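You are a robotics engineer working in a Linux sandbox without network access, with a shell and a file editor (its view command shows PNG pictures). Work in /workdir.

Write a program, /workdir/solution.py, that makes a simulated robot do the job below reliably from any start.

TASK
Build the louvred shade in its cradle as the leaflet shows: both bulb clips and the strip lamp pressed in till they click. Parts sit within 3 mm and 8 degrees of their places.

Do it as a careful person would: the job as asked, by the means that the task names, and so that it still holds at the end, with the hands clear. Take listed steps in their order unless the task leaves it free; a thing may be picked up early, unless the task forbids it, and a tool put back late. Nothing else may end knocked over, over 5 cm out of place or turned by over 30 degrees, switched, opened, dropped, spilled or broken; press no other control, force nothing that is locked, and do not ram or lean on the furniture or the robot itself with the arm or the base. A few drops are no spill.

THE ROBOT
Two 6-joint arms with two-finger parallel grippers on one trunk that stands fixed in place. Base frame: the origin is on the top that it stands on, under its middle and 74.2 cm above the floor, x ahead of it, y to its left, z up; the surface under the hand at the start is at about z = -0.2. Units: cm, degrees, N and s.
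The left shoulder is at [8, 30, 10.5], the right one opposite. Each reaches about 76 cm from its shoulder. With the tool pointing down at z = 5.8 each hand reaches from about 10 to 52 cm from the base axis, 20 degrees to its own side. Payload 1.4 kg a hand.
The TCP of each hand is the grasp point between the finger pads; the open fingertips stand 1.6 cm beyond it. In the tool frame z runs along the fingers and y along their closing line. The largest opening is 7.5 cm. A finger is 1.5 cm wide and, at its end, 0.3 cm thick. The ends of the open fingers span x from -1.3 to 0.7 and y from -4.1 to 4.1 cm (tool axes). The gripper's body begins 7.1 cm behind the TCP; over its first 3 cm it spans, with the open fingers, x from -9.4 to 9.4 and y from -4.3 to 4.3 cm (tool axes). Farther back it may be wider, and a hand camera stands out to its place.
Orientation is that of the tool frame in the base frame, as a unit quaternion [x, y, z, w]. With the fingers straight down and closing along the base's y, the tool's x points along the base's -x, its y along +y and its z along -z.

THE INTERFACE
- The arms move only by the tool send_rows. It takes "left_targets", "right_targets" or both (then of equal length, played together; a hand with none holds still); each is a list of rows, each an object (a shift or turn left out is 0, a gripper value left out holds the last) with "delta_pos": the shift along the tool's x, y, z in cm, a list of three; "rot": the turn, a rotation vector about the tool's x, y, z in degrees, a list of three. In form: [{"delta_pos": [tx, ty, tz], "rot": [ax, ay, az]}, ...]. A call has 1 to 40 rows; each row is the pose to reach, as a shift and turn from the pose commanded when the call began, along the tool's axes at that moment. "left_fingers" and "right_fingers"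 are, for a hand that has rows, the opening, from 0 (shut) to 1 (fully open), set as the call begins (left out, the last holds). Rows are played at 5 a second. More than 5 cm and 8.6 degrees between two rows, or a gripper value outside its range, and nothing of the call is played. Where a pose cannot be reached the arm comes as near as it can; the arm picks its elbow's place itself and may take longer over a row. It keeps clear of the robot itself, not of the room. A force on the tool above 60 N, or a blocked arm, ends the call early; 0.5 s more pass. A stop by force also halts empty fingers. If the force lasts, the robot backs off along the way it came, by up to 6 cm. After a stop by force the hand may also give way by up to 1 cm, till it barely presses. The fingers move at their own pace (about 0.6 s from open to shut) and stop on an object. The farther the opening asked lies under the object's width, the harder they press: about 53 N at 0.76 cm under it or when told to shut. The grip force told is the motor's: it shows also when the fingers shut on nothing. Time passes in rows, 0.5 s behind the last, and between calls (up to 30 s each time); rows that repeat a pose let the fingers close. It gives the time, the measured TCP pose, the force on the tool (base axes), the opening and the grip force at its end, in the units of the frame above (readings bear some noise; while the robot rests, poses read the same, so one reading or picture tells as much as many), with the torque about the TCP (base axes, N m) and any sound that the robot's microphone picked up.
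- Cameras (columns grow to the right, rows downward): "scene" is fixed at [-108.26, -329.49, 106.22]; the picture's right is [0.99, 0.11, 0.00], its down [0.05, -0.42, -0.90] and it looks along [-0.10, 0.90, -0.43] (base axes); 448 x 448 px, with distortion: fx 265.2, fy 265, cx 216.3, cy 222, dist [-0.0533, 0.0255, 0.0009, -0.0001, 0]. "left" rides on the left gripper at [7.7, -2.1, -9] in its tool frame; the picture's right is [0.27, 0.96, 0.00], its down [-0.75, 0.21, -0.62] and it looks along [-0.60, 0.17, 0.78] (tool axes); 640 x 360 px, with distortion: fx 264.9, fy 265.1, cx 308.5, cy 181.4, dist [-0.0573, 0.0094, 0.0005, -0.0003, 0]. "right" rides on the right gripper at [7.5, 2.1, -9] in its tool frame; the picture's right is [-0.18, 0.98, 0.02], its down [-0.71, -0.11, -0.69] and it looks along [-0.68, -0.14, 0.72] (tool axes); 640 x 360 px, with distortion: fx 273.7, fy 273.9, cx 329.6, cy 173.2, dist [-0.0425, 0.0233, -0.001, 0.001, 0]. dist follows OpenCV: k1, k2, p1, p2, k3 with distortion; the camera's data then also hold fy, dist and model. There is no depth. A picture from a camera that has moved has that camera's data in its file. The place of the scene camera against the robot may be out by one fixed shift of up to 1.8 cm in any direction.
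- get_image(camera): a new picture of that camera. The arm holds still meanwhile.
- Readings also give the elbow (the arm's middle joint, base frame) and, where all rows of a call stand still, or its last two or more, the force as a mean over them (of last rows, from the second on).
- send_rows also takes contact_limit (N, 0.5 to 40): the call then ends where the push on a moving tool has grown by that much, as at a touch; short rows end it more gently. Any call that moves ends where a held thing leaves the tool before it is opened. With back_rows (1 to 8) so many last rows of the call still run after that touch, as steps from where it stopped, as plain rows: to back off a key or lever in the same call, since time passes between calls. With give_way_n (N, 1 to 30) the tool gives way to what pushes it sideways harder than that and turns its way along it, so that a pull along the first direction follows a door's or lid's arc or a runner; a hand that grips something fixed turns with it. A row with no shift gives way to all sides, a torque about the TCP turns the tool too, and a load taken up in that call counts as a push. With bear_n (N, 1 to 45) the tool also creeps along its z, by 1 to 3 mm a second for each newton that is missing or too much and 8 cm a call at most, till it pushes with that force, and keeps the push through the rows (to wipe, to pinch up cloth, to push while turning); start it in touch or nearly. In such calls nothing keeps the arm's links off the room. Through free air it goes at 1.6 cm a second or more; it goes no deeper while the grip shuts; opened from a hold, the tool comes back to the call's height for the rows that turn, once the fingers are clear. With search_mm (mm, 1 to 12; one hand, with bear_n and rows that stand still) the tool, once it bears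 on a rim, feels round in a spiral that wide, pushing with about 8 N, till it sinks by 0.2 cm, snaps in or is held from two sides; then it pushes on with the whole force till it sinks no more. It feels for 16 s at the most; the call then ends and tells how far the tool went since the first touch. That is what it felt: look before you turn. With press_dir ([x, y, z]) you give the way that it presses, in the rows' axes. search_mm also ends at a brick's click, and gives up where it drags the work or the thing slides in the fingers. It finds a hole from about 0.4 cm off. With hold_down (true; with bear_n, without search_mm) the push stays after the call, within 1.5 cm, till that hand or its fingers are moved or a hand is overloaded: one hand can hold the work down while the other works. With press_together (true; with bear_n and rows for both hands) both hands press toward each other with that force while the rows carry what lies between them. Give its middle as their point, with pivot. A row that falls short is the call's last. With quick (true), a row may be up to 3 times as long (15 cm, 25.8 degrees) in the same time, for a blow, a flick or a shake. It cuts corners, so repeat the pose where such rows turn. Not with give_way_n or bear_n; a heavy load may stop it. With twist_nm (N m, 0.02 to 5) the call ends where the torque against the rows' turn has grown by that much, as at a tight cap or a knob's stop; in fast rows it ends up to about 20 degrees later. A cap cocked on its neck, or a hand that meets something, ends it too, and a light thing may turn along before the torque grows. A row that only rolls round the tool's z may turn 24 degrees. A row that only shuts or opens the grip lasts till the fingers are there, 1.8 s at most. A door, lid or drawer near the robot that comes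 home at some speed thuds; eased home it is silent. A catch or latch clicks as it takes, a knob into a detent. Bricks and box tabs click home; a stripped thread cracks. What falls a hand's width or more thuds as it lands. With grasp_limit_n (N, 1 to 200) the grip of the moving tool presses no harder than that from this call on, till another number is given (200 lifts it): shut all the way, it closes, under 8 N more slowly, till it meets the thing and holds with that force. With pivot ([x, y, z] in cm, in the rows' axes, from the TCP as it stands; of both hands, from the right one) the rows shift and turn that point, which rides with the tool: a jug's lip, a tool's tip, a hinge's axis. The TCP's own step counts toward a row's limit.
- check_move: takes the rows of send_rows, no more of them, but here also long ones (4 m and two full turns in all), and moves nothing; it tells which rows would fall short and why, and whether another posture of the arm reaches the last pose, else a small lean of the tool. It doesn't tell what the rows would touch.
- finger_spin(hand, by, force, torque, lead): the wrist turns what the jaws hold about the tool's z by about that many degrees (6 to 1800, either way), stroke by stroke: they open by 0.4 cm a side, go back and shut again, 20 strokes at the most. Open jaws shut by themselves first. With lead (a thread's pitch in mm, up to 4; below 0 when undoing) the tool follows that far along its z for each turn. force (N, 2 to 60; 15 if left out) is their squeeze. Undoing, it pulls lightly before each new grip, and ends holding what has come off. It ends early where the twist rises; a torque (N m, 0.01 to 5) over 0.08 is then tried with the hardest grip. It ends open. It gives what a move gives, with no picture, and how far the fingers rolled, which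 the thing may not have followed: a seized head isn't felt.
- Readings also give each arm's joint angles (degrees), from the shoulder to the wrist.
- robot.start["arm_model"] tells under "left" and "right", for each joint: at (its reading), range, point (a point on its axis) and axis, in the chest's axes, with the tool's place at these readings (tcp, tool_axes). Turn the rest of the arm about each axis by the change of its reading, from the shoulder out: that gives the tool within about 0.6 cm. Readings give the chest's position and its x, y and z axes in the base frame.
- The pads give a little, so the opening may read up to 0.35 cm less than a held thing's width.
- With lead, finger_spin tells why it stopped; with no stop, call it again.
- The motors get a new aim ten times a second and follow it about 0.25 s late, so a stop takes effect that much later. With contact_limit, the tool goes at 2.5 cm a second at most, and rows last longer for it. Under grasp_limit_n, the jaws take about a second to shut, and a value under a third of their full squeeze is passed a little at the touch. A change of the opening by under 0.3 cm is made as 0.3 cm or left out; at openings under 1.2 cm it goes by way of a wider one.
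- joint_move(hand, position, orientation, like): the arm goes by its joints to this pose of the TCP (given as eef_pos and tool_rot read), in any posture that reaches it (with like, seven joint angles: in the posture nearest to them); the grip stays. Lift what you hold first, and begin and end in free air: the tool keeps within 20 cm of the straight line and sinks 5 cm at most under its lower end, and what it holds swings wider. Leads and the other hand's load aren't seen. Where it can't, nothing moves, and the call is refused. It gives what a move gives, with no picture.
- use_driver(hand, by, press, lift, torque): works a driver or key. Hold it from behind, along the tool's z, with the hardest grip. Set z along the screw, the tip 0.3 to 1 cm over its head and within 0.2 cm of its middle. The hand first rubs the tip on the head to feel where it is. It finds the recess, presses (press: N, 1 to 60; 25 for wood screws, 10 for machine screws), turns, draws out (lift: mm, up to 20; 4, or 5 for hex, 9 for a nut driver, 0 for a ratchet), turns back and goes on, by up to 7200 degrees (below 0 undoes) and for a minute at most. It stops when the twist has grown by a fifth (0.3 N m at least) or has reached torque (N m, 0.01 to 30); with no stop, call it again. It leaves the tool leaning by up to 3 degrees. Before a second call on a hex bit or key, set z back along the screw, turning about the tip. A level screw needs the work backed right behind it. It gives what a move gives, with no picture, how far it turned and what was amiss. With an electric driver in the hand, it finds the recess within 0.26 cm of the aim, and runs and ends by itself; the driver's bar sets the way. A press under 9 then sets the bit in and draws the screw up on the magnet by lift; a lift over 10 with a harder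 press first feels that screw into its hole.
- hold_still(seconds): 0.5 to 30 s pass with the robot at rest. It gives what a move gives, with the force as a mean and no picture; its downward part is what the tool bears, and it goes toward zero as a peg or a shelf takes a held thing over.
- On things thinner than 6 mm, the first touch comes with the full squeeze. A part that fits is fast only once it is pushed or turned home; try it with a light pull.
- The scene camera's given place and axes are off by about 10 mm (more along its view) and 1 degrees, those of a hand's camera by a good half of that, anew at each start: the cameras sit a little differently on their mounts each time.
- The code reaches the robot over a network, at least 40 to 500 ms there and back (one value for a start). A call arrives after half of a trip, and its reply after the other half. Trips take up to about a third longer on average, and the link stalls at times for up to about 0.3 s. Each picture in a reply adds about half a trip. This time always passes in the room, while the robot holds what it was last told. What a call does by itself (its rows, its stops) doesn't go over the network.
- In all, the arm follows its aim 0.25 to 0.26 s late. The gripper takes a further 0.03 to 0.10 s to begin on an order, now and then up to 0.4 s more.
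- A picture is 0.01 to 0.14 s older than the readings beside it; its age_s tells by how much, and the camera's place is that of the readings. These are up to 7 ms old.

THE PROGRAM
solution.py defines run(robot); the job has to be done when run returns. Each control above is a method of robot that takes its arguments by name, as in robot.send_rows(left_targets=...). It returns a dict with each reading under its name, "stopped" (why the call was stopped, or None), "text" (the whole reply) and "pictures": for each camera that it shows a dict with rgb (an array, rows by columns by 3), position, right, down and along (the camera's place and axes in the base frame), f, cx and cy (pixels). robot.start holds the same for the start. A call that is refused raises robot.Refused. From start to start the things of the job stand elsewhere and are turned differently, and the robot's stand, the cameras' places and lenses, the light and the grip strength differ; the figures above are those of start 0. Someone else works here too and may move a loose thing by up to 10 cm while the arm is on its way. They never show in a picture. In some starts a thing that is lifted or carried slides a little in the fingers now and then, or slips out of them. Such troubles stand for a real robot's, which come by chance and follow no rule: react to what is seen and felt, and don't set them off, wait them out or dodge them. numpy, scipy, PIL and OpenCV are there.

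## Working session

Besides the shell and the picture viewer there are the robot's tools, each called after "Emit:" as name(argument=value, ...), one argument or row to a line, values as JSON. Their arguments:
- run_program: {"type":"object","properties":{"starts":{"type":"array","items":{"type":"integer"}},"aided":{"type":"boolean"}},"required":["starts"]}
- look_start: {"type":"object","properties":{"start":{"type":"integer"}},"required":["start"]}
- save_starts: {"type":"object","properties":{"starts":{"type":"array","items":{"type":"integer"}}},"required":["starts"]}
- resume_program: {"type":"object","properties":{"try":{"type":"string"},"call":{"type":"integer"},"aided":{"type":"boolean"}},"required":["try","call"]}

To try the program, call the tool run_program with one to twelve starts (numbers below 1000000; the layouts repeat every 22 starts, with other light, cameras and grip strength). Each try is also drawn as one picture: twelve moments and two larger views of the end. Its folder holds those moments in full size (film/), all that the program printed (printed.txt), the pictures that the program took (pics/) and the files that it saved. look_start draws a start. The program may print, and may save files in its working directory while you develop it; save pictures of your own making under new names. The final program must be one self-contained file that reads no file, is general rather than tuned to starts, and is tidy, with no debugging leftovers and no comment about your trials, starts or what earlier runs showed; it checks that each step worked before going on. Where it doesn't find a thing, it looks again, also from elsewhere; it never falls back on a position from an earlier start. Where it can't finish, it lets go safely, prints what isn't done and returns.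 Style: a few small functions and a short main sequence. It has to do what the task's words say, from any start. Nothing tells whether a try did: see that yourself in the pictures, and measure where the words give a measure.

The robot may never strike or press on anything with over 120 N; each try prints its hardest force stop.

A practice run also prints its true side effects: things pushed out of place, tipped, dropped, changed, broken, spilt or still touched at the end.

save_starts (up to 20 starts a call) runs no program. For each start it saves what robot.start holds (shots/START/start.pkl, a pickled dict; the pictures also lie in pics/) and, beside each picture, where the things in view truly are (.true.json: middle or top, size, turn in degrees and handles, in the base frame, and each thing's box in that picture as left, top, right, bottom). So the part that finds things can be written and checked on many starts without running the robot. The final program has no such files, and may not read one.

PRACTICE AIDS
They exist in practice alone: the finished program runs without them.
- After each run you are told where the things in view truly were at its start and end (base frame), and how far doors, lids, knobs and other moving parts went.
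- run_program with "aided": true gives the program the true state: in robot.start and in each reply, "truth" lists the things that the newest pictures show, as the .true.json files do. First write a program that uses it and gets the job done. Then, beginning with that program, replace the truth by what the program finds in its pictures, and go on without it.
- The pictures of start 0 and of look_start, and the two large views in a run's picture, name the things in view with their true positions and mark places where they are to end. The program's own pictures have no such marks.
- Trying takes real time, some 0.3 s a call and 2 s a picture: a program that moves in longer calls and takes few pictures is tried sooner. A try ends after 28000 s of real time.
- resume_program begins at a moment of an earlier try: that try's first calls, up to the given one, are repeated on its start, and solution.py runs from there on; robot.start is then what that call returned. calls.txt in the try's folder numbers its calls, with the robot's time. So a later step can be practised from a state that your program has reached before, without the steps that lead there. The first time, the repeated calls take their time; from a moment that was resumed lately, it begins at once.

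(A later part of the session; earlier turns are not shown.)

View /workdir/pics/m.png

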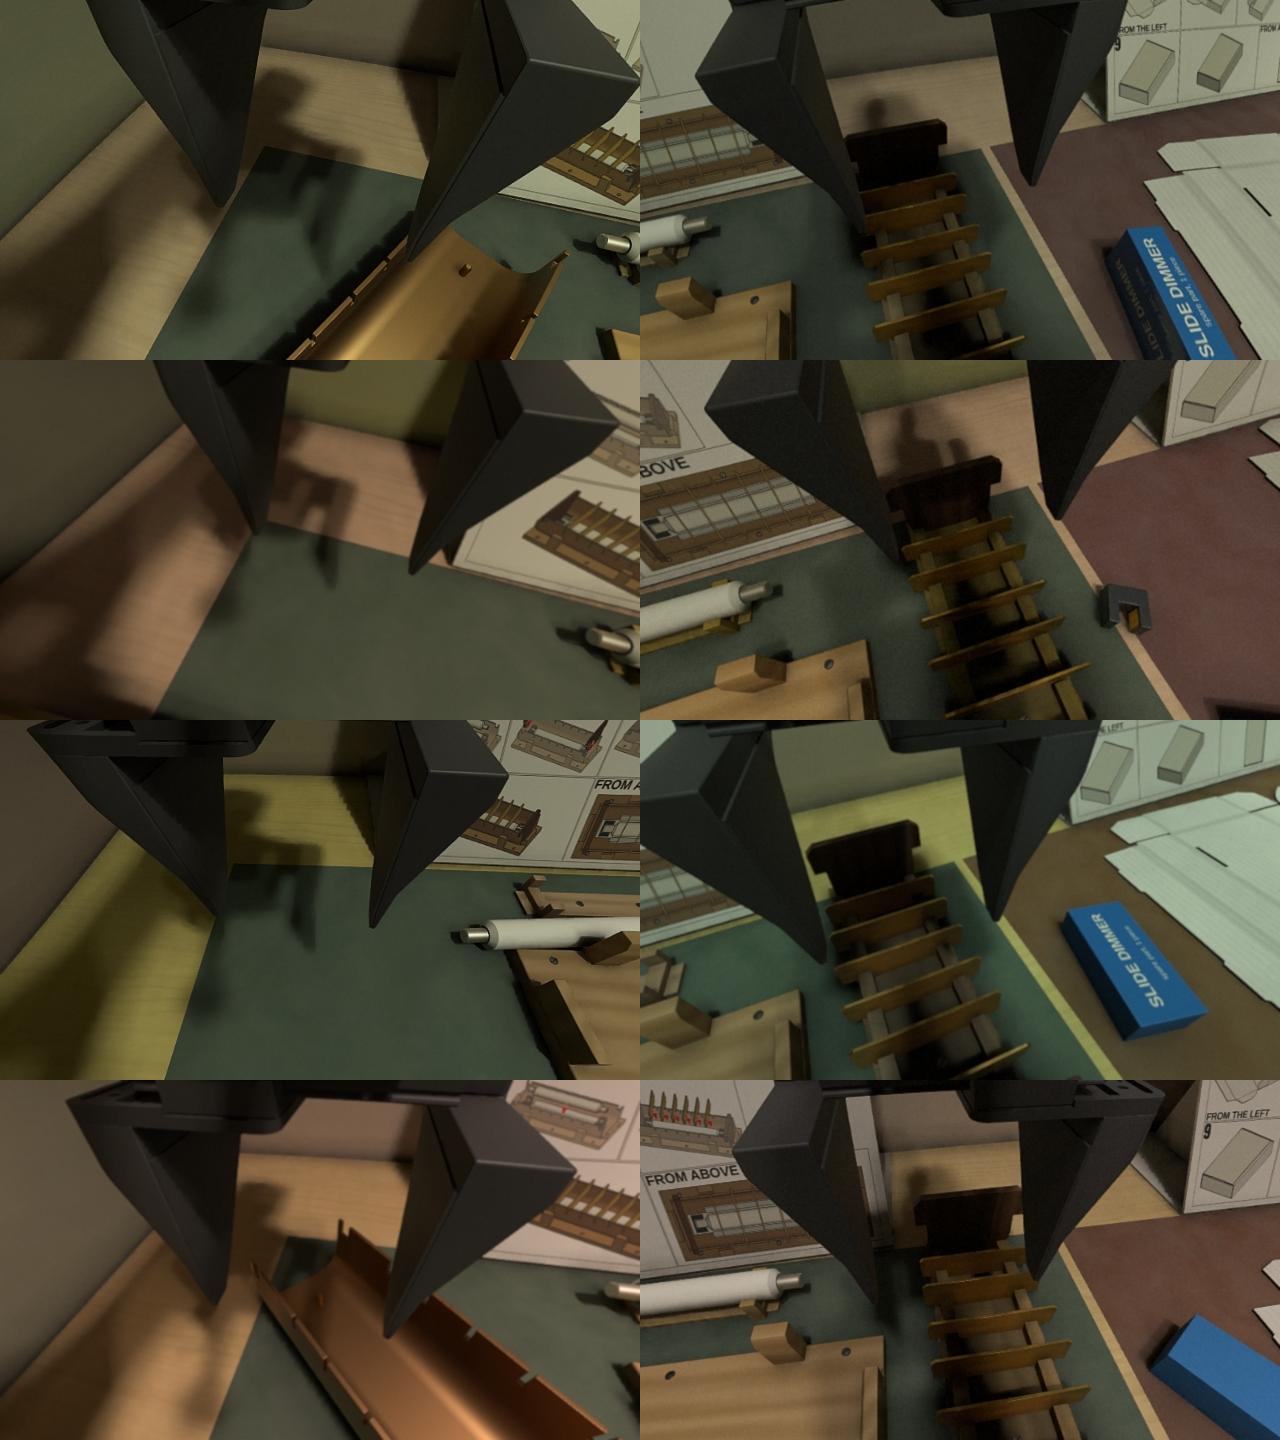

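```bash
mkdir -p /workdir/dev && cd /workdir && cat > dev/base0.py <<'EOF'
import numpy as np, cv2, pickle, time
from scipy.spatial.transform import Rotation as Rot
from scipy.optimize import least_squares

def pose(p=(0,0,0), R=None):
    T=np.eye(4); T[:3,3]=p
    if R is not None: T[:3,:3]=R
    return T
def rot(axis, deg):
    return Rot.from_rotvec(np.radians(deg)*np.eye(3)['xyz'.index(axis)]).as_matrix()
def inv(T):
    return pose(-T[:3,:3].T@T[:3,3], T[:3,:3].T)
DOWN=np.diag([-1.,1,-1])
class Kin:
    def __init__(s, m, chest):
        s.at=np.array(m['at']); s.rng=np.array(m['range']); s.pt=np.array(m['point'])+chest
        s.ax=np.array(m['axis']); s.T0=pose(np.array(m['tcp'])+chest, Rot.from_matrix(np.array(m['tool_axes']).T).as_matrix())
        s.idx=[0,1,3,4,5,6]
    def fk(s,q,jac=False):
        T=np.eye(4); A=[];P=[]
        for i in s.idx:
            a=s.ax[i]/np.linalg.norm(s.ax[i])
            A.append(T[:3,:3]@a); P.append(T[:3,:3]@s.pt[i]+T[:3,3])
            R=cv2.Rodrigues(a*np.radians(q[i]-s.at[i]))[0]
            T=T@pose(s.pt[i]-R@s.pt[i],R)
        T=T@s.T0
        if not jac: return T
        A=np.array(A);P=np.array(P)
        return T,np.vstack([np.cross(A,T[:3,3]-P).T,A.T])
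    def ik(s,G,q=None):
        q=np.array(s.at if q is None else q,float)
        W=np.array([1,1,1,20,20,20.])
        for it in range(60):
            T,J=s.fk(q,True)
            e=np.r_[G[:3,3]-T[:3,3], cv2.Rodrigues(G[:3,:3]@T[:3,:3].T)[0].ravel()]*W
            if np.linalg.norm(e)<0.01: break
            J=J*W[:,None]
            d=np.degrees(np.linalg.solve(J.T@J+0.5*np.eye(6),J.T@e))
            q[s.idx]+=d*min(1,25/np.abs(d).max())
            q=np.clip(q,s.rng[:,0],s.rng[:,1])
        return q,np.linalg.norm(e)
def readpose(r,h):
    return pose(r[h+'_eef_pos'],Rot.from_quat(r[h+'_tool_rot']).as_matrix())
def campose(p):
    return pose(p['position'],Rot.from_matrix(np.array([p['right'],p['down'],p['along']]).T).as_matrix())
def rows_to(A,B,step=3.0,turn=7.0):
    D=inv(A)@B; rv=Rot.from_matrix(D[:3,:3]).as_rotvec(degrees=True)
    n=int(max(1,np.ceil(np.linalg.norm(D[:3,3])/step),np.ceil(np.linalg.norm(rv)/turn)))
    return [{'delta_pos':(D[:3,3]*k/n).tolist(),'rot':(rv*k/n).tolist()} for k in range(1,n+1)]
EOF
cat > dev/t1.py <<'EOF'
import sys; sys.path.insert(0,'dev')
from base0 import *
d=pickle.load(open('shots/0/start.pkl','rb'))
np.set_printoptions(precision=2,suppress=True)
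for h in ['left','right']:
    k=Kin(d['arm_model'][h],np.array(d['chest position']))
    print(k.fk(k.at), readpose(d,h))
    print(inv(readpose(d,h))@campose(d['pictures'][h]))
k=Kin(d['arm_model']['right'],np.array(d['chest position']))
for z in [2,5,8,11,14,16,18,20,25]:
    print(z,[ (r, int(k.ik(pose([6+r,-30,z],DOWN))[0][4]), round(k.ik(pose([6+r,-30,z],DOWN))[1],1)) for r in [8,12,16,20,25,30,35,40,44,48]])
EOF
python3 dev/t1.py | sed 's/np.float64//g'
```

```text
[[-1.   -0.   -0.01 39.61]
 [-0.    1.   -0.01 29.26]
 [ 0.01 -0.01 -1.   11.33]
 [ 0.    0.    0.    1.  ]] [[-1.   -0.01 -0.01 39.59]
 [-0.01  1.   -0.02 29.26]
 [ 0.01 -0.02 -1.   11.34]
 [ 0.    0.    0.    1.  ]]
[[ 0.26 -0.75 -0.6   7.65]
 [ 0.96  0.21  0.17 -2.21]
 [-0.   -0.63  0.78 -8.89]
 [ 0.    0.    0.    1.  ]]
[[ -1.     0.01  -0.02  39.91]
 [  0.01   1.     0.01 -29.37]
 [  0.02   0.01  -1.    12.11]
 [  0.     0.     0.     1.  ]] [[ -1.     0.01  -0.02  39.91]
 [  0.01   1.     0.01 -29.38]
 [  0.02   0.01  -1.    12.1 ]
 [  0.     0.     0.     1.  ]]
[[-0.18 -0.71 -0.68  7.63]
 [ 0.98 -0.11 -0.14  2.22]
 [ 0.02 -0.69  0.72 -8.96]
 [ 0.    0.    0.    1.  ]]
2 [(8, 60, (0.0)), (12, 54, (0.0)), (16, 51, (0.0)), (20, 50, (0.0)), (25, 51, (0.0)), (30, 54, (0.0)), (35, 59, (0.0)), (40, 66, (0.0)), (44, 75, (0.0)), (48, 81, (3.5))]
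5 [(8, 68, (0.0)), (12, 62, (0.0)), (16, 59, (0.0)), (20, 58, (0.0)), (25, 58, (0.0)), (30, 61, (0.0)), (35, 65, (0.0)), (40, 72, (0.0)), (44, 83, (0.0)), (48, 83, (6.6))]
8 [(8, 75, (0.0)), (12, 70, (0.0)), (16, 66, (0.0)), (20, 65, (0.0)), (25, 65, (0.0)), (30, 67, (0.0)), (35, 71, (0.0)), (40, 79, (0.0)), (44, 88, (3.1)), (48, 81, (7.7))]
11 [(8, 82, (0.0)), (12, 77, (0.0)), (16, 74, (0.0)), (20, 72, (0.0)), (25, 72, (0.0)), (30, 74, (0.0)), (35, 78, (0.0)), (40, 87, (0.0)), (44, 88, (10.8)), (48, 80, (8.7))]
14 [(8, 88, (0.2)), (12, 83, (0.0)), (16, 80, (0.0)), (20, 79, (0.0)), (25, 78, (0.0)), (30, 81, (0.0)), (35, 86, (0.0)), (40, 88, (6.1)), (44, 85, (12.4)), (48, 79, (9.7))]
16 [(8, 88, (2.5)), (12, 88, (0.1)), (16, 85, (0.0)), (20, 83, (0.0)), (25, 83, (0.0)), (30, 85, (0.0)), (35, 88, (1.9)), (40, 88, (8.5)), (44, 83, (12.9)), (48, 79, (10.3))]
18 [(8, 88, (5.0)), (12, 88, (2.5)), (16, 88, (0.9)), (20, 88, (0.1)), (25, 88, (0.2)), (30, 88, (1.6)), (35, 88, (5.8)), (40, 88, (13.8)), (44, 82, (13.3)), (48, 79, (10.9))]
20 [(8, 88, (7.6)), (12, 88, (5.1)), (16, 88, (3.5)), (20, 88, (2.7)), (25, 88, (3.0)), (30, 88, (4.9)), (35, 88, (17.4)), (40, 85, (16.7)), (44, 81, (13.8)), (48, 79, (11.5))]
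25 [(8, 88, (17.0)), (12, 88, (13.8)), (16, 88, (12.2)), (20, 88, (11.9)), (25, 88, (15.0)), (30, 88, (16.8)), (35, 85, (21.3)), (40, 81, (17.4)), (44, 79, (14.8)), (48, 78, (13.0))]
```

```bash
cd /workdir && cat >> dev/base0.py <<'EOF'
class Arm:
    def __init__(s,robot,h):
        s.robot=robot; s.h=h; r=robot.start
        s.kin=Kin(r['arm_model'][h],np.array(r['chest position']))
        s.cmd=readpose(r,h); s.q=np.array(r[h+'_joint angles']); s.X=inv(s.cmd)@campose(r['pictures'][h]); s.r=r
    def send(s,poses,fingers=None,**kw):
        for i in range(0,len(poses),40):
            rows=[]
            for P in poses[i:i+40]:
                D=inv(s.cmd)@P
                rows.append({'delta_pos':D[:3,3].tolist(),'rot':Rot.from_matrix(D[:3,:3]).as_rotvec(degrees=True).tolist()})
            a={s.h+'_targets':rows}
            if fingers is not None: a[s.h+'_fingers']=fingers
            s.r=s.robot.send_rows(**a,**kw); s.cmd=P
        s.q=np.array(s.r[s.h+'_joint angles'])
        return s.r
    def jmove(s,q1):
        q0=s.kin.ik(s.cmd,s.q)[0]
        n=int(max(2,np.abs(q1-q0).sum()/7))
        return s.send([s.kin.fk(q0+(q1-q0)*k/n) for k in range(1,n+1)])
    def view_q(s,eye,target):
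        z=np.array(target,float)-eye; z/=np.linalg.norm(z); best=None
        x=np.cross(z,[1,0.01,0.02]); x/=np.linalg.norm(x)
        R=np.array([x,np.cross(z,x),z]).T
        for a in range(0,360,15):
            G=pose(eye,R@rot('z',a))@inv(s.X)
            q,e=s.kin.ik(G)
            c=e*100+np.abs(q-s.kin.at).sum()
            if best is None or c<best[0]: best=(c,q,e)
        return best[1],best[2]
EOF
cat > dev/s1.py <<'EOF'
def run(robot):
    np.set_printoptions(precision=2,suppress=True)
    L=Arm(robot,'left'); R=Arm(robot,'right')
    log=[]
    for a,views in ((L,[((30,12,24),(58,11,15)),((38,13,22),(60,13,16)),((38,3,22),(60,3,16)),((40,10,17),(56,10,6)),((20,10,30),(35,0,0)),((25,6,20),(35,3,0)),((15,25,30),(27,20,0)),((12,12,30),(17,0,0))]),
                    (R,[((38,-6,22),(60,-6,16)),((40,-4,17),(56,-4,6)),((20,-10,30),(35,0,0)),((22,-28,30),(40,-26,0)),((35,-12,20),(38,-26,0)),((12,-15,30),(17,0,0))])):
        for eye,t in views:
            q,e=a.view_q(np.array(eye,float),t)
            print(eye,t,q,e,a.kin.fk(q)[:3,3])
            if a.kin.fk(q)[2,3]<9: continue
            r=a.jmove(q); print(r['text']); print(list(r['pictures'].keys()))
            p=robot.get_image(camera=a.h); log.append(p)
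            print(p['text'])
        a.jmove(a.kin.at)
    pickle.dump(log,open('log.pkl','wb'))
EOF
cat dev/base0.py dev/s1.py > solution.py
cat > dev/t1.py <<'EOF'
import sys; sys.path.insert(0,'dev')
from base0 import *
class Rb: start=pickle.load(open('shots/0/start.pkl','rb'))
np.set_printoptions(precision=1,suppress=True)
L=Arm(Rb,'left'); R=Arm(Rb,'right')
for a,views in ((L,[((30,12,24),(58,11,15)),((38,13,22),(60,13,16)),((38,3,22),(60,3,16)),((40,10,17),(56,10,6)),((20,10,30),(35,0,0)),((25,6,20),(35,3,0)),((15,25,30),(27,20,0)),((12,12,30),(17,0,0))]),
                    (R,[((38,-6,22),(60,-6,16)),((40,-4,17),(56,-4,6)),((20,-10,30),(35,0,0)),((22,-28,30),(40,-26,0)),((35,-12,20),(38,-26,0)),((12,-15,30),(17,0,0))])):
    for eye,t in views:
        q,e=a.view_q(np.array(eye,float),t)
        print(eye,t,q,round(e,1),a.kin.fk(q)[:3,3],a.kin.fk(q)[:3,2])
EOF
python3 dev/t1.py
```

```text
(30, 12, 24) (58, 11, 15) [ 29.9   9.3   0.   78.6  59.4 100.5  14.3] 0.0 [41.5 11.8 21. ] [ 0.5 -0.1 -0.8]
(38, 13, 22) (60, 13, 16) [20.3 18.7  0.  72.7 50.1 92.  14.2] 0.0 [49.7 13.3 19.4] [ 0.6 -0.2 -0.8]
(38, 3, 22) (60, 3, 16) [28.8 22.4  0.  71.6 41.7 90.3 32.2] 0.0 [49.6  3.4 19.3] [ 0.6 -0.3 -0.7]
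(40, 10, 17) (56, 10, 6) [21.5 40.3  0.  54.4 65.2 87.2 17.7] 0.0 [50.2 10.3 10.7] [ 0.3 -0.2 -0.9]
(20, 10, 30) (35, 0, 0) [30.1  9.8  0.  84.  83.  59.7 26.7] 0.0 [25.6  6.9 19.9] [-0.2 -0.5 -0.9]
(25, 6, 20) (35, 3, 0) [36.6 32.   0.  72.9 80.  75.6 20.1] 0.0 [30.9  4.6  9.7] [-0.2 -0.2 -1. ]
(15, 25, 30) (27, 20, 0) [-31.4 -18.1   0.  123.1  88.   46.2  13.6] 3.9 [21.5 25.1 17.8] [ 0.2 -0.7 -0.7]
(12, 12, 30) (17, 0, 0) [ 37.   -2.1   0.  105.9  83.6  48.4  27.5] 0.0 [14.4  7.9 19. ] [-0.5 -0.5 -0.7]
(38, -6, 22) (60, -6, 16) [24.3 22.7  0.  71.8 46.1 84.7 30.6] 0.0 [49.3 -6.3 18.1] [ 0.5  0.3 -0.8]
(40, -4, 17) (56, -4, 6) [23.6 41.   0.  58.6 57.6 77.2 34.9] 0.0 [49.4 -4.3  9.6] [ 0.3  0.4 -0.9]
(20, -10, 30) (35, 0, 0) [29.4 10.5  0.  86.8 84.2 56.1 27.7] 0.0 [24.5 -7.  19.4] [-0.3  0.5 -0.8]
(22, -28, 30) (40, -26, 0) [-29.3  -4.    0.  110.5  86.7  42.5  17.8] 0.0 [ 27.5 -27.   19.4] [ 0.2  0.7 -0.7]
(35, -12, 20) (38, -26, 0) [10.5 25.2  0.  82.6 84.9 83.7 62. ] 0.0 [ 35.7 -18.7  10.1] [-0.2  0.1 -1. ]
(12, -15, 30) (17, 0, 0) [ 31.4  -3.5   0.  112.2  88.   42.1  18.6] 0.1 [ 13.2 -10.1  19.1] [-0.6  0.5 -0.6]
```

```bash
cd /workdir && sed -i 's/((40,10,17),(56,10,6))/((37,10,18),(56,10,6))/; s/((40,-4,17),(56,-4,6))/((37,-4,18),(56,-4,6))/' dev/s1.py && cat dev/base0.py dev/s1.py > solution.py
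```

```text
(no output)
```

Emit:
run_program(
  starts=[0],
  aided=true,
)

```text
start 0: the program ran to its end; ended at 65 s after 30 calls; force stops 0; side effects: none; picture: runs/003_start0/film.png
truly, at the start (base frame, cm): slotted trough middle [27.1, 20.4, 2.5], turned 53.0 degrees; brass louvre middle [34.6, -26.3, 1.6], turned 5.0 degrees; brass louvre middle [37.6, -26.0, 1.6], turned 5.0 degrees; brass louvre middle [40.6, -25.8, 1.6], turned 5.0 degrees; brass louvre middle [43.5, -25.5, 1.6], turned 5.0 degrees; brass louvre middle [46.4, -25.3, 1.6], turned 5.0 degrees; brass louvre middle [49.2, -25.1, 1.6], turned 5.0 degrees; walnut end cheek middle [31.7, -26.5, 3.4], turned 5.0 degrees; walnut end cheek middle [52.2, -24.8, 3.4], turned 5.0 degrees; bulb clip middle [39.5, -36.1, 0.6], turned 39.0 degrees; strip lamp middle [47.8, 1.9, 1.9], turned -85.0 degrees; dimmer packet middle [29.0, -39.8, 1.1], turned -47.0 degrees; white spares box inner wall middle [41.5, -52.7, -0.1], turned to 0.0 degrees (shut 90.0, open 0.0); white spares box wall top middle [40.6, -55.2, -0.1], turned to 0.0 degrees (shut 90.0, open 0.0); white spares box front wall middle [39.7, -57.7, -0.1], turned to -0.0 degrees (shut 90.0, open 0.0); leaflet middle [61.2, 3.8, 13.0], turned -85.0 degrees
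truly, at the end (base frame, cm): slotted trough middle [27.1, 20.4, 2.5], turned 53.0 degrees; reflector strip middle [19.5, -10.9, 0.4], turned 101.0 degrees; brass louvre middle [34.6, -26.3, 1.6], turned 5.0 degrees; brass louvre middle [37.6, -26.0, 1.6], turned 5.0 degrees; brass louvre middle [40.6, -25.8, 1.6], turned 5.0 degrees; brass louvre middle [43.5, -25.5, 1.6], turned 5.0 degrees; brass louvre middle [46.4, -25.3, 1.6], turned 5.0 degrees; brass louvre middle [49.2, -25.1, 1.6], turned 5.0 degrees; walnut end cheek middle [31.7, -26.5, 3.4], turned 5.0 degrees; walnut end cheek middle [52.2, -24.8, 3.4], turned 5.0 degrees; bulb clip middle [24.0, -29.7, 0.6], turned 148.0 degrees; bulb clip middle [39.5, -36.1, 0.6], turned 39.0 degrees; strip lamp middle [47.8, 1.9, 1.9], turned -85.0 degrees; dimmer packet middle [29.0, -39.8, 1.1], turned -47.0 degrees; white spares box inner wall middle [41.5, -52.7, -0.1], turned to 0.0 degrees (shut 90.0, open 0.0); white spares box wall top middle [40.6, -55.2, -0.1], turned to 0.0 degrees (shut 90.0, open 0.0)
truly, parts that move: white spares box inner wall turns from 90 (shut) to 0 (open) degrees: 0 at the start, 0 to 0 on the way, 0 at the end; white spares box wall top turns from 90 (shut) to 0 (open) degrees: 0 at the start, 0 to 0 on the way, 0 at the end; white spares box front wall turns from 90 (shut) to 0 (open) degrees: -0 at the start, -0 to -0 on the way, -0 at the end; white spares box left front ear turns from 90 (shut) to 0 (open) degrees: -0 at the start, -0 to -0 on the way, -0 at the end; white spares box right front ear turns from 90 (shut) to 0 (open) degrees: -0 at the start, -0 to -0 on the way, -0 at the end; white spares box right side turns from 90 (shut) to 0 (open) degrees: 0 at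 the start, 0 to 0 on the way, 0 at the end; white spares box left side turns from 90 (shut) to 0 (open) degrees: 0 at the start, 0 to 0 on the way, 0 at the end
eft_tool_rot: [-0.005, 1.0, -0.016, -0.013]
left_wrist_force: [-6.5, -0.6, -1.6]
left_ft_torque: [-0.07, 0.06, 0.06]
left_finger_gap: 7.49
left_grip_force: 0.0
left_joint angles: [1.0, 23.8, 0.0, 78.0, 79.6, 88.2, 1.5]
left_elbow: [18.7, 29.8, 34.69]
right_eef_pos: [27.83, -27.2, 18.88]
right_tool_rot: [0.407, 0.82, 0.398, -0.064]
right_wrist_force: [3.5, -1.7, 1.2]
right_ft_torque: [-0.07, -0.01, 0.0]
right_finger_gap: 7.49
right_grip_force: 0.0
right_joint angles: [-28.9, -3.2, 0.0, 110.2, 85.5, 43.7, 18.6]
right_elbow: [6.4, -30.21, 36.9]
right joints allow a turn about the tool's z of: [40.0, -120.0]
chest position: [0.01, -0.0, 10.5]
chest axes: [[1.0, 0.0, 0.0], [0.0, 1.0, 0.0], [0.0, 0.0, 1.0]]
[]
taken
(35, -12, 20) (38, -26, 0) [10.47 25.2   0.   82.63 84.88 83.71 62.01] 0.0009867551830786466 [ 35.67 -18.74  10.13]
clock: 54.0
left_eef_pos: [38.85, 28.81, 11.62]
left_tool_rot: [-0.005, 1.0, -0.016, -0.013]
left_wrist_force: [-7.0, -0.8, -2.5]
left_ft_torque: [-0.05, 0.07, 0.03]
left_finger_gap: 7.49
left_grip_force: 0.0
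left_joint angles: [1.0, 23.8, 0.0, 78.0, 79.6, 88.2, 1.5]
left_elbow: [18.7, 29.8, 34.69]
right_eef_pos: [34.87, -18.78, 10.64]
right_tool_rot: [0.431, 0.893, -0.016, -0.131]
right_wrist_force: [-5.1, -1.4, -0.5]
right_ft_torque: [0.05, 0.07, 0.05]
right_finger_gap: 7.49
right_grip_force: 0.2
right_joint angles: [10.2, 23.8, 0.0, 83.8, 85.6, 82.7, 60.9]
right_elbow: [18.5, -27.68, 34.69]
right joints allow a turn about the tool's z of: [50.0, -190.0]
chest position: [0.01, -0.0, 10.5]
chest axes: [[1.0, 0.0, 0.0], [0.0, 1.0, 0.0], [0.0, 0.0, 1.0]]
[]
taken
(12, -15, 30) (17, 0, 0) [ 31.43  -3.48   0.   112.2   88.    42.12  18.64] 0.08771075013765235 [ 13.16 -10.07  19.1 ]
clock: 59.8
left_eef_pos: [38.86, 28.81, 11.62]
left_tool_rot: [-0.005, 1.0, -0.016, -0.013]
left_wrist_force: [-6.3, -0.4, -3.0]
left_ft_torque: [-0.06, 0.04, 0.06]
left_finger_gap: 7.49
left_grip_force: 0.2
left_joint angles: [1.0, 23.8, 0.0, 78.0, 79.6, 88.2, 1.5]
left_elbow: [18.7, 29.8, 34.69]
right_eef_pos: [13.88, -9.96, 18.69]
right_tool_rot: [-0.035, 0.911, 0.298, -0.282]
right_wrist_force: [4.3, 1.3, 1.0]
right_ft_torque: [-0.08, -0.08, -0.05]
right_finger_gap: 7.49
right_grip_force: 0.1
right_joint angles: [31.1, -2.7, 0.0, 111.4, 86.9, 43.6, 19.9]
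right_elbow: [6.69, -29.59, 36.88]
right joints allow a turn about the tool's z of: [10.0, -60.0]
chest position: [0.01, -0.0, 10.5]
chest axes: [[1.0, 0.0, 0.0], [0.0, 1.0, 0.0], [0.0, 0.0, 1.0]]
[]
taken
```

```bash
cd /workdir && ls -R runs/003_start0 | head -80; cat runs/003_start0/calls.txt | cut -c1-200| head
```

```text
runs/003_start0:
calls.txt
film
film.png
log.pkl
pics
printed.txt
solution.py

runs/003_start0/film:
00_0s.png
01_5s.png
02_13s.png
03_23s.png
04_33s.png
05_39s.png
06_39s.png
07_48s.png
08_54s.png
09_60s.png
10_65s.png
11_65s.png

runs/003_start0/pics:
000_left.json
000_left.png
000_right.json
000_right.png
000_scene.json
000_scene.png
002_left.json
002_left.png
005_left.json
005_left.png
007_left.json
007_left.png
009_left.json
009_left.png
012_left.json
012_left.png
014_left.json
014_left.png
017_left.json
017_left.png
019_left.json
019_left.png
023_right.json
023_right.png
026_right.json
026_right.png
028_right.json
028_right.png
031_right.json
031_right.png
034_right.json
034_right.png
037_right.json
037_right.png
1 3.1 s send_rows
2 3.2 s get_image
3 5.2 s send_rows
4 5.3 s get_image
5 7.1 s send_rows
6 7.2 s get_image
7 9.4 s send_rows
8 9.5 s get_image
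9 13.1 s send_rows
10 13.3 s get_image
```

View /workdir/runs/003_start0/film.png

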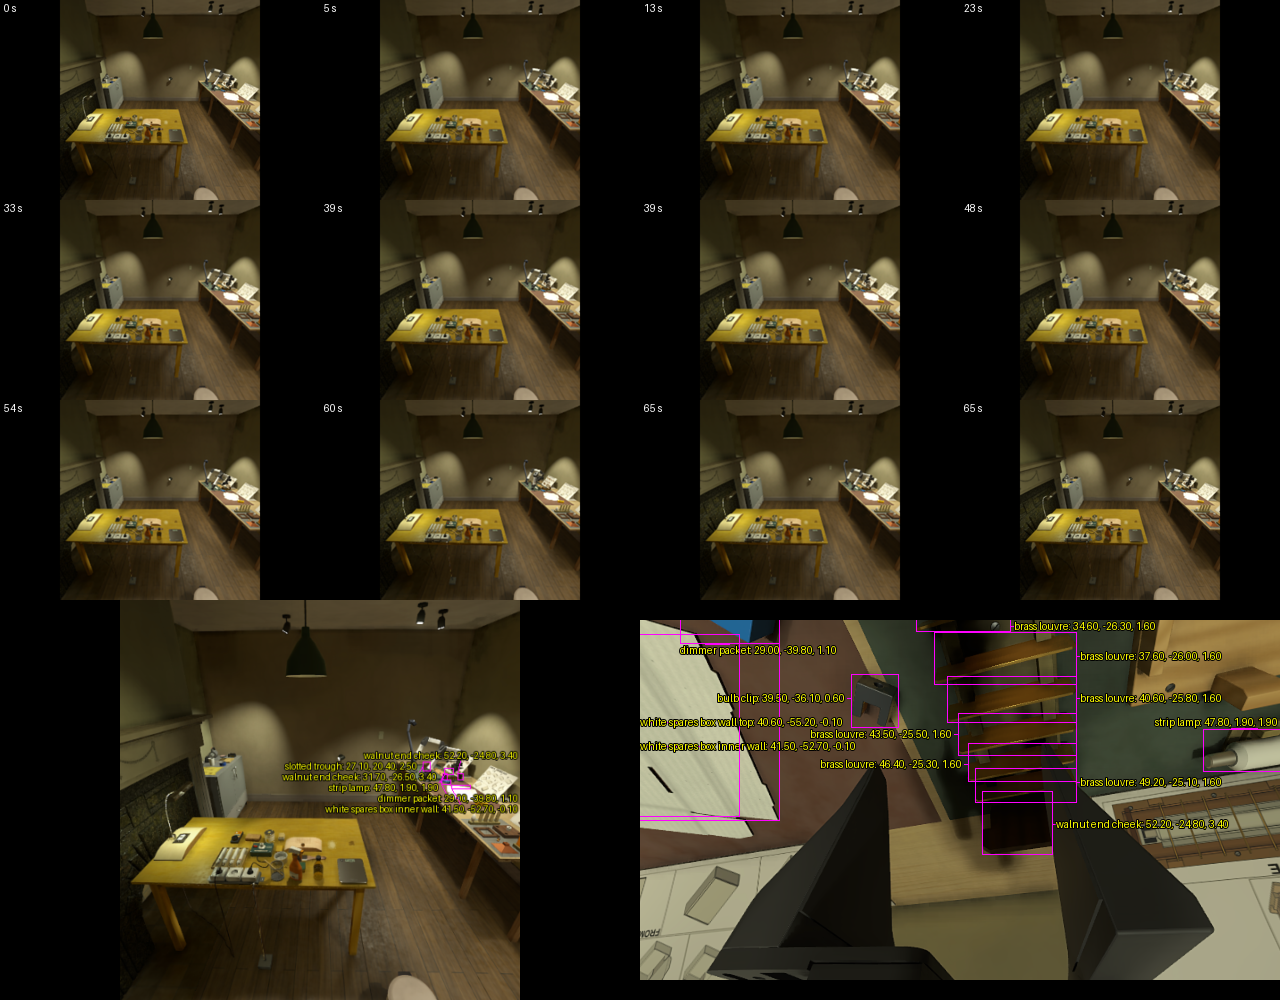

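```bash
cd /workdir && cat > dev/mont.py <<'EOF'
import sys
from PIL import Image, ImageDraw
# usage: mont.py out cols scale files...
out,cols,sc=sys.argv[1],int(sys.argv[2]),float(sys.argv[3]); fs=sys.argv[4:]
w,h=int(640*sc),int(360*sc)
W=Image.new('RGB',(w*cols,h*((len(fs)+cols-1)//cols)))
for i,f in enumerate(fs):
    im=Image.open(f).convert('RGB').rotate(180).resize((w,h),Image.BICUBIC)
    ImageDraw.Draw(im).text((3,3),f.split('/')[-1],fill=(255,255,0))
    W.paste(im,((i%cols)*w,(i//cols)*h))
W.save(out)
EOF
P=runs/003_start0/pics; python3 dev/mont.py pics/m.png 2 1.25 $P/002_left.png $P/005_left.png $P/007_left.png $P/009_left.png $P/023_right.png $P/026_right.png;  python3 dev/mont.py pics/m2.png 2 1.2 $P/012_left.png $P/014_left.png $P/017_left.png $P/019_left.png $P/028_right.png $P/031_right.png $P/034_right.png $P/037_right.png
```

```text
(no output)
```

View /workdir/pics/m.png

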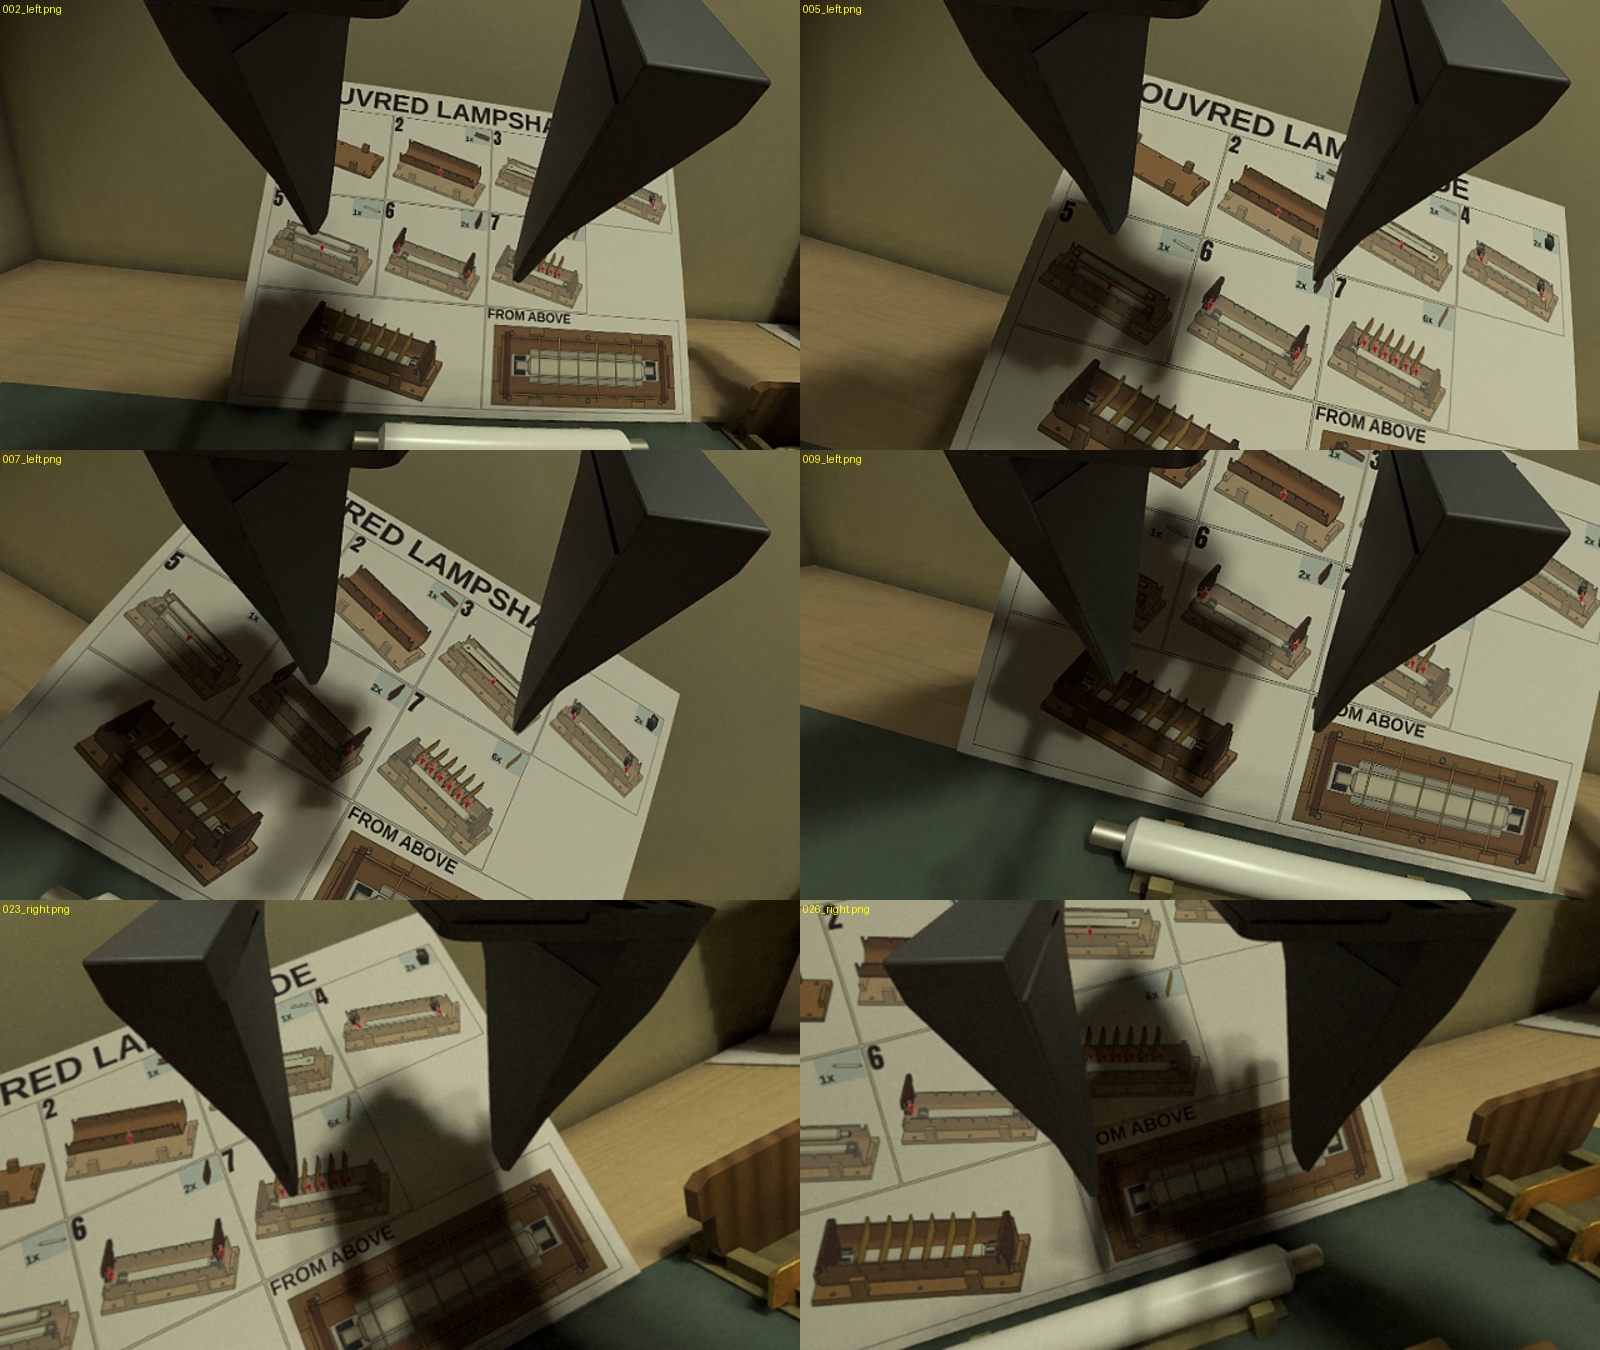

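View /workdir/pics/m2.png

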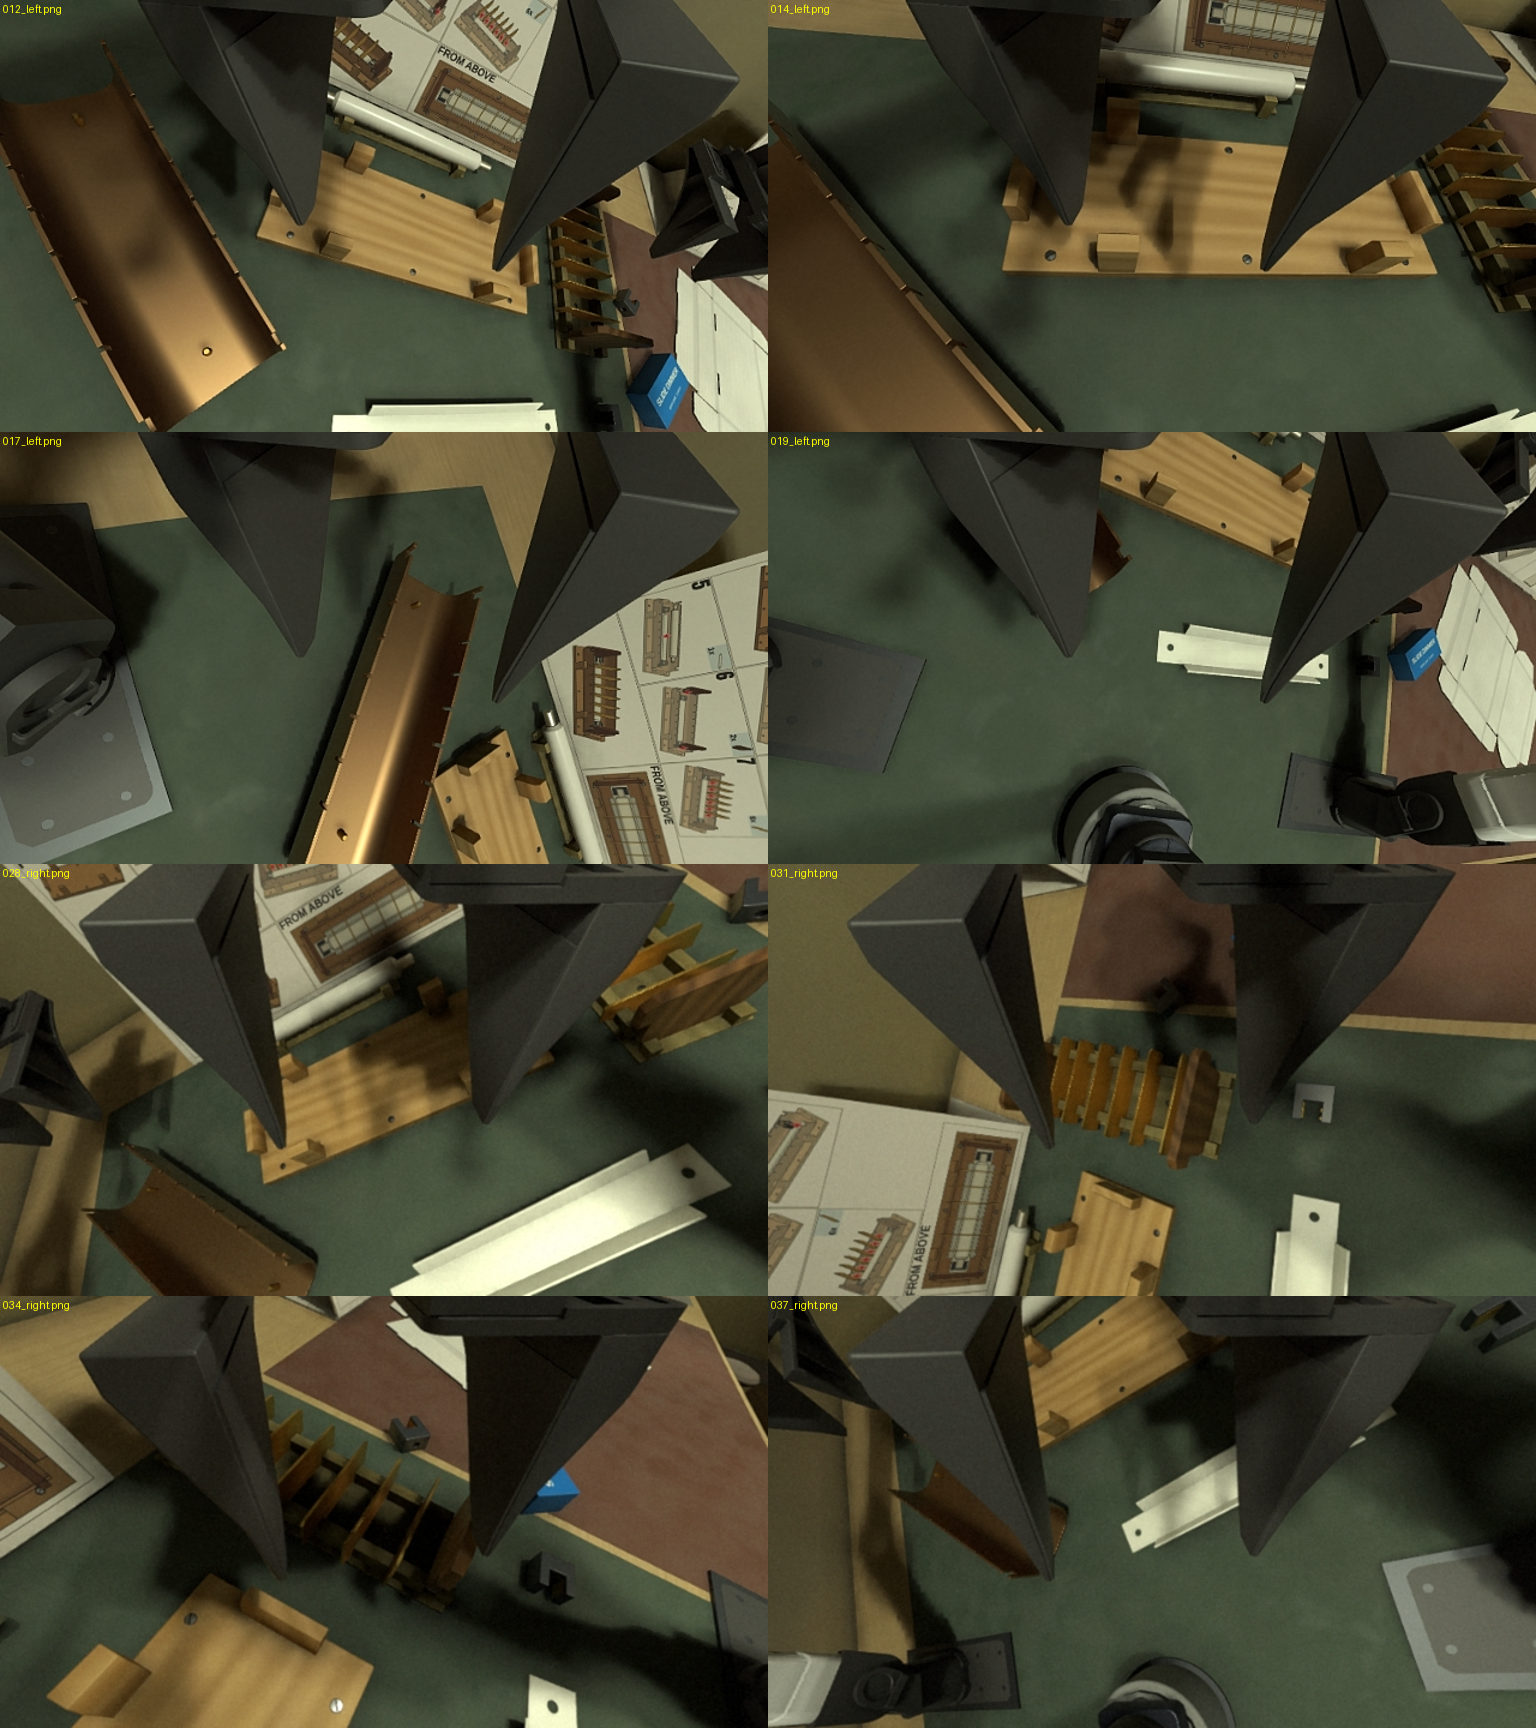

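```bash
cd /workdir && df -h . /tmp; which gcc g++ cc clang; python3 --version; cat > dev/t1.py <<'EOF'
import sys; sys.path.insert(0,'dev')
from base0 import *
np.set_printoptions(precision=3,suppress=True)
d=pickle.load(open('shots/0/start.pkl','rb'))
log=pickle.load(open('runs/003_start0/log.pkl','rb'))
print(log[4].keys()); print(log[4]['truth'] if 'truth' in log[4] else None)
print({k:v for k,v in log[4]['pictures']['left'].items() if k!='rgb'})
EOF
python3 dev/t1.py | cut -c1-1500
```

```text
Filesystem      Size  Used Avail Use% Mounted on
/dev/vda        252G  1.4G   80G   2% /
/dev/vda        252G  1.4G   80G   2% /
Python 3.13.15
dict_keys(['stopped', 'text', 'taken', 'truth', 'pictures'])
[{'name': 'slotted trough', 'centre': [27.1, 20.4, 2.5], 'size': [27.3, 8.2, 5.5], 'yaw': 53.0, 'tilt': 0, 'foot_top_z': [-0.2, 5.2]}, {'name': 'reflector strip', 'centre': [19.5, -10.9, 0.4], 'size': [24.2, 4.8, 1.3], 'yaw': 101.0, 'tilt': 0, 'foot_top_z': [-0.2, 1.1]}, {'name': 'brass louvre', 'centre': [34.6, -26.3, 1.6], 'size': [0.2, 9.2, 2.8], 'yaw': 5.0, 'tilt': 3, 'foot_top_z': [0.1, 3.0]}, {'name': 'brass louvre', 'centre': [37.6, -26.0, 1.6], 'size': [0.2, 9.2, 2.8], 'yaw': 5.0, 'tilt': 3, 'foot_top_z': [0.1, 3.0]}, {'name': 'brass louvre', 'centre': [40.6, -25.8, 1.6], 'size': [0.2, 9.2, 2.8], 'yaw': 5.0, 'tilt': 3, 'foot_top_z': [0.1, 3.0]}, {'name': 'brass louvre', 'centre': [43.5, -25.5, 1.6], 'size': [0.2, 9.2, 2.8], 'yaw': 5.0, 'tilt': 3, 'foot_top_z': [0.1, 3.0]}, {'name': 'brass louvre', 'centre': [46.4, -25.3, 1.6], 'size': [0.2, 9.2, 2.8], 'yaw': 5.0, 'tilt': 3, 'foot_top_z': [0.1, 3.0]}, {'name': 'brass louvre', 'centre': [49.2, -25.1, 1.6], 'size': [0.2, 9.2, 2.8], 'yaw': 5.0, 'tilt': 3, 'foot_top_z': [0.1, 3.0]}, {'name': 'walnut end cheek', 'centre':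 [31.7, -26.5, 3.4], 'size': [0.8, 9.2, 6.4], 'yaw': 5.0, 'tilt': 0, 'foot_top_z': [0.1, 6.6]}, {'name': 'walnut end cheek', 'centre': [52.2, -24.8, 3.4], 'size': [0.8, 9.2, 6.4], 'yaw': 5.0, 'tilt': 0, 'foot_top_z': [0.1, 6.6]}, {'name': 'bulb clip', 'centre': [24.0, -29.7, 0.6], 'size': [1.8, 2.7, 2.8], 'yaw': 148.0, 'tilt': 90, 'foot_top_z': [-0.2, 1.5]}, {'name': 'bulb clip', 'centre': [39.5, -36.1, 0.6
{'position': array([20.7 , 10.08, 29.37]), 'right': array([-0.226,  0.886, -0.405]), 'down': array([0.865, 0.374, 0.336]), 'along': array([ 0.449, -0.274, -0.851]), 'f': 264.9, 'cx': 308.5, 'cy': 181.4, 'fy': 265.1, 'dist': array([-0.057,  0.009,  0.001, -0.   ,  0.   ]), 'model': 'radial', 'age_s': 0.029}which: no gcc in (/usr/local/sbin:/usr/local/bin:/usr/sbin:/usr/bin:/sbin:/bin)
which: no g++ in (/usr/local/sbin:/usr/local/bin:/usr/sbin:/usr/bin:/sbin:/bin)
which: no cc in (/usr/local/sbin:/usr/local/bin:/usr/sbin:/usr/bin:/sbin:/bin)
which: no clang in (/usr/local/sbin:/usr/local/bin:/usr/sbin:/usr/bin:/sbin:/bin)
```

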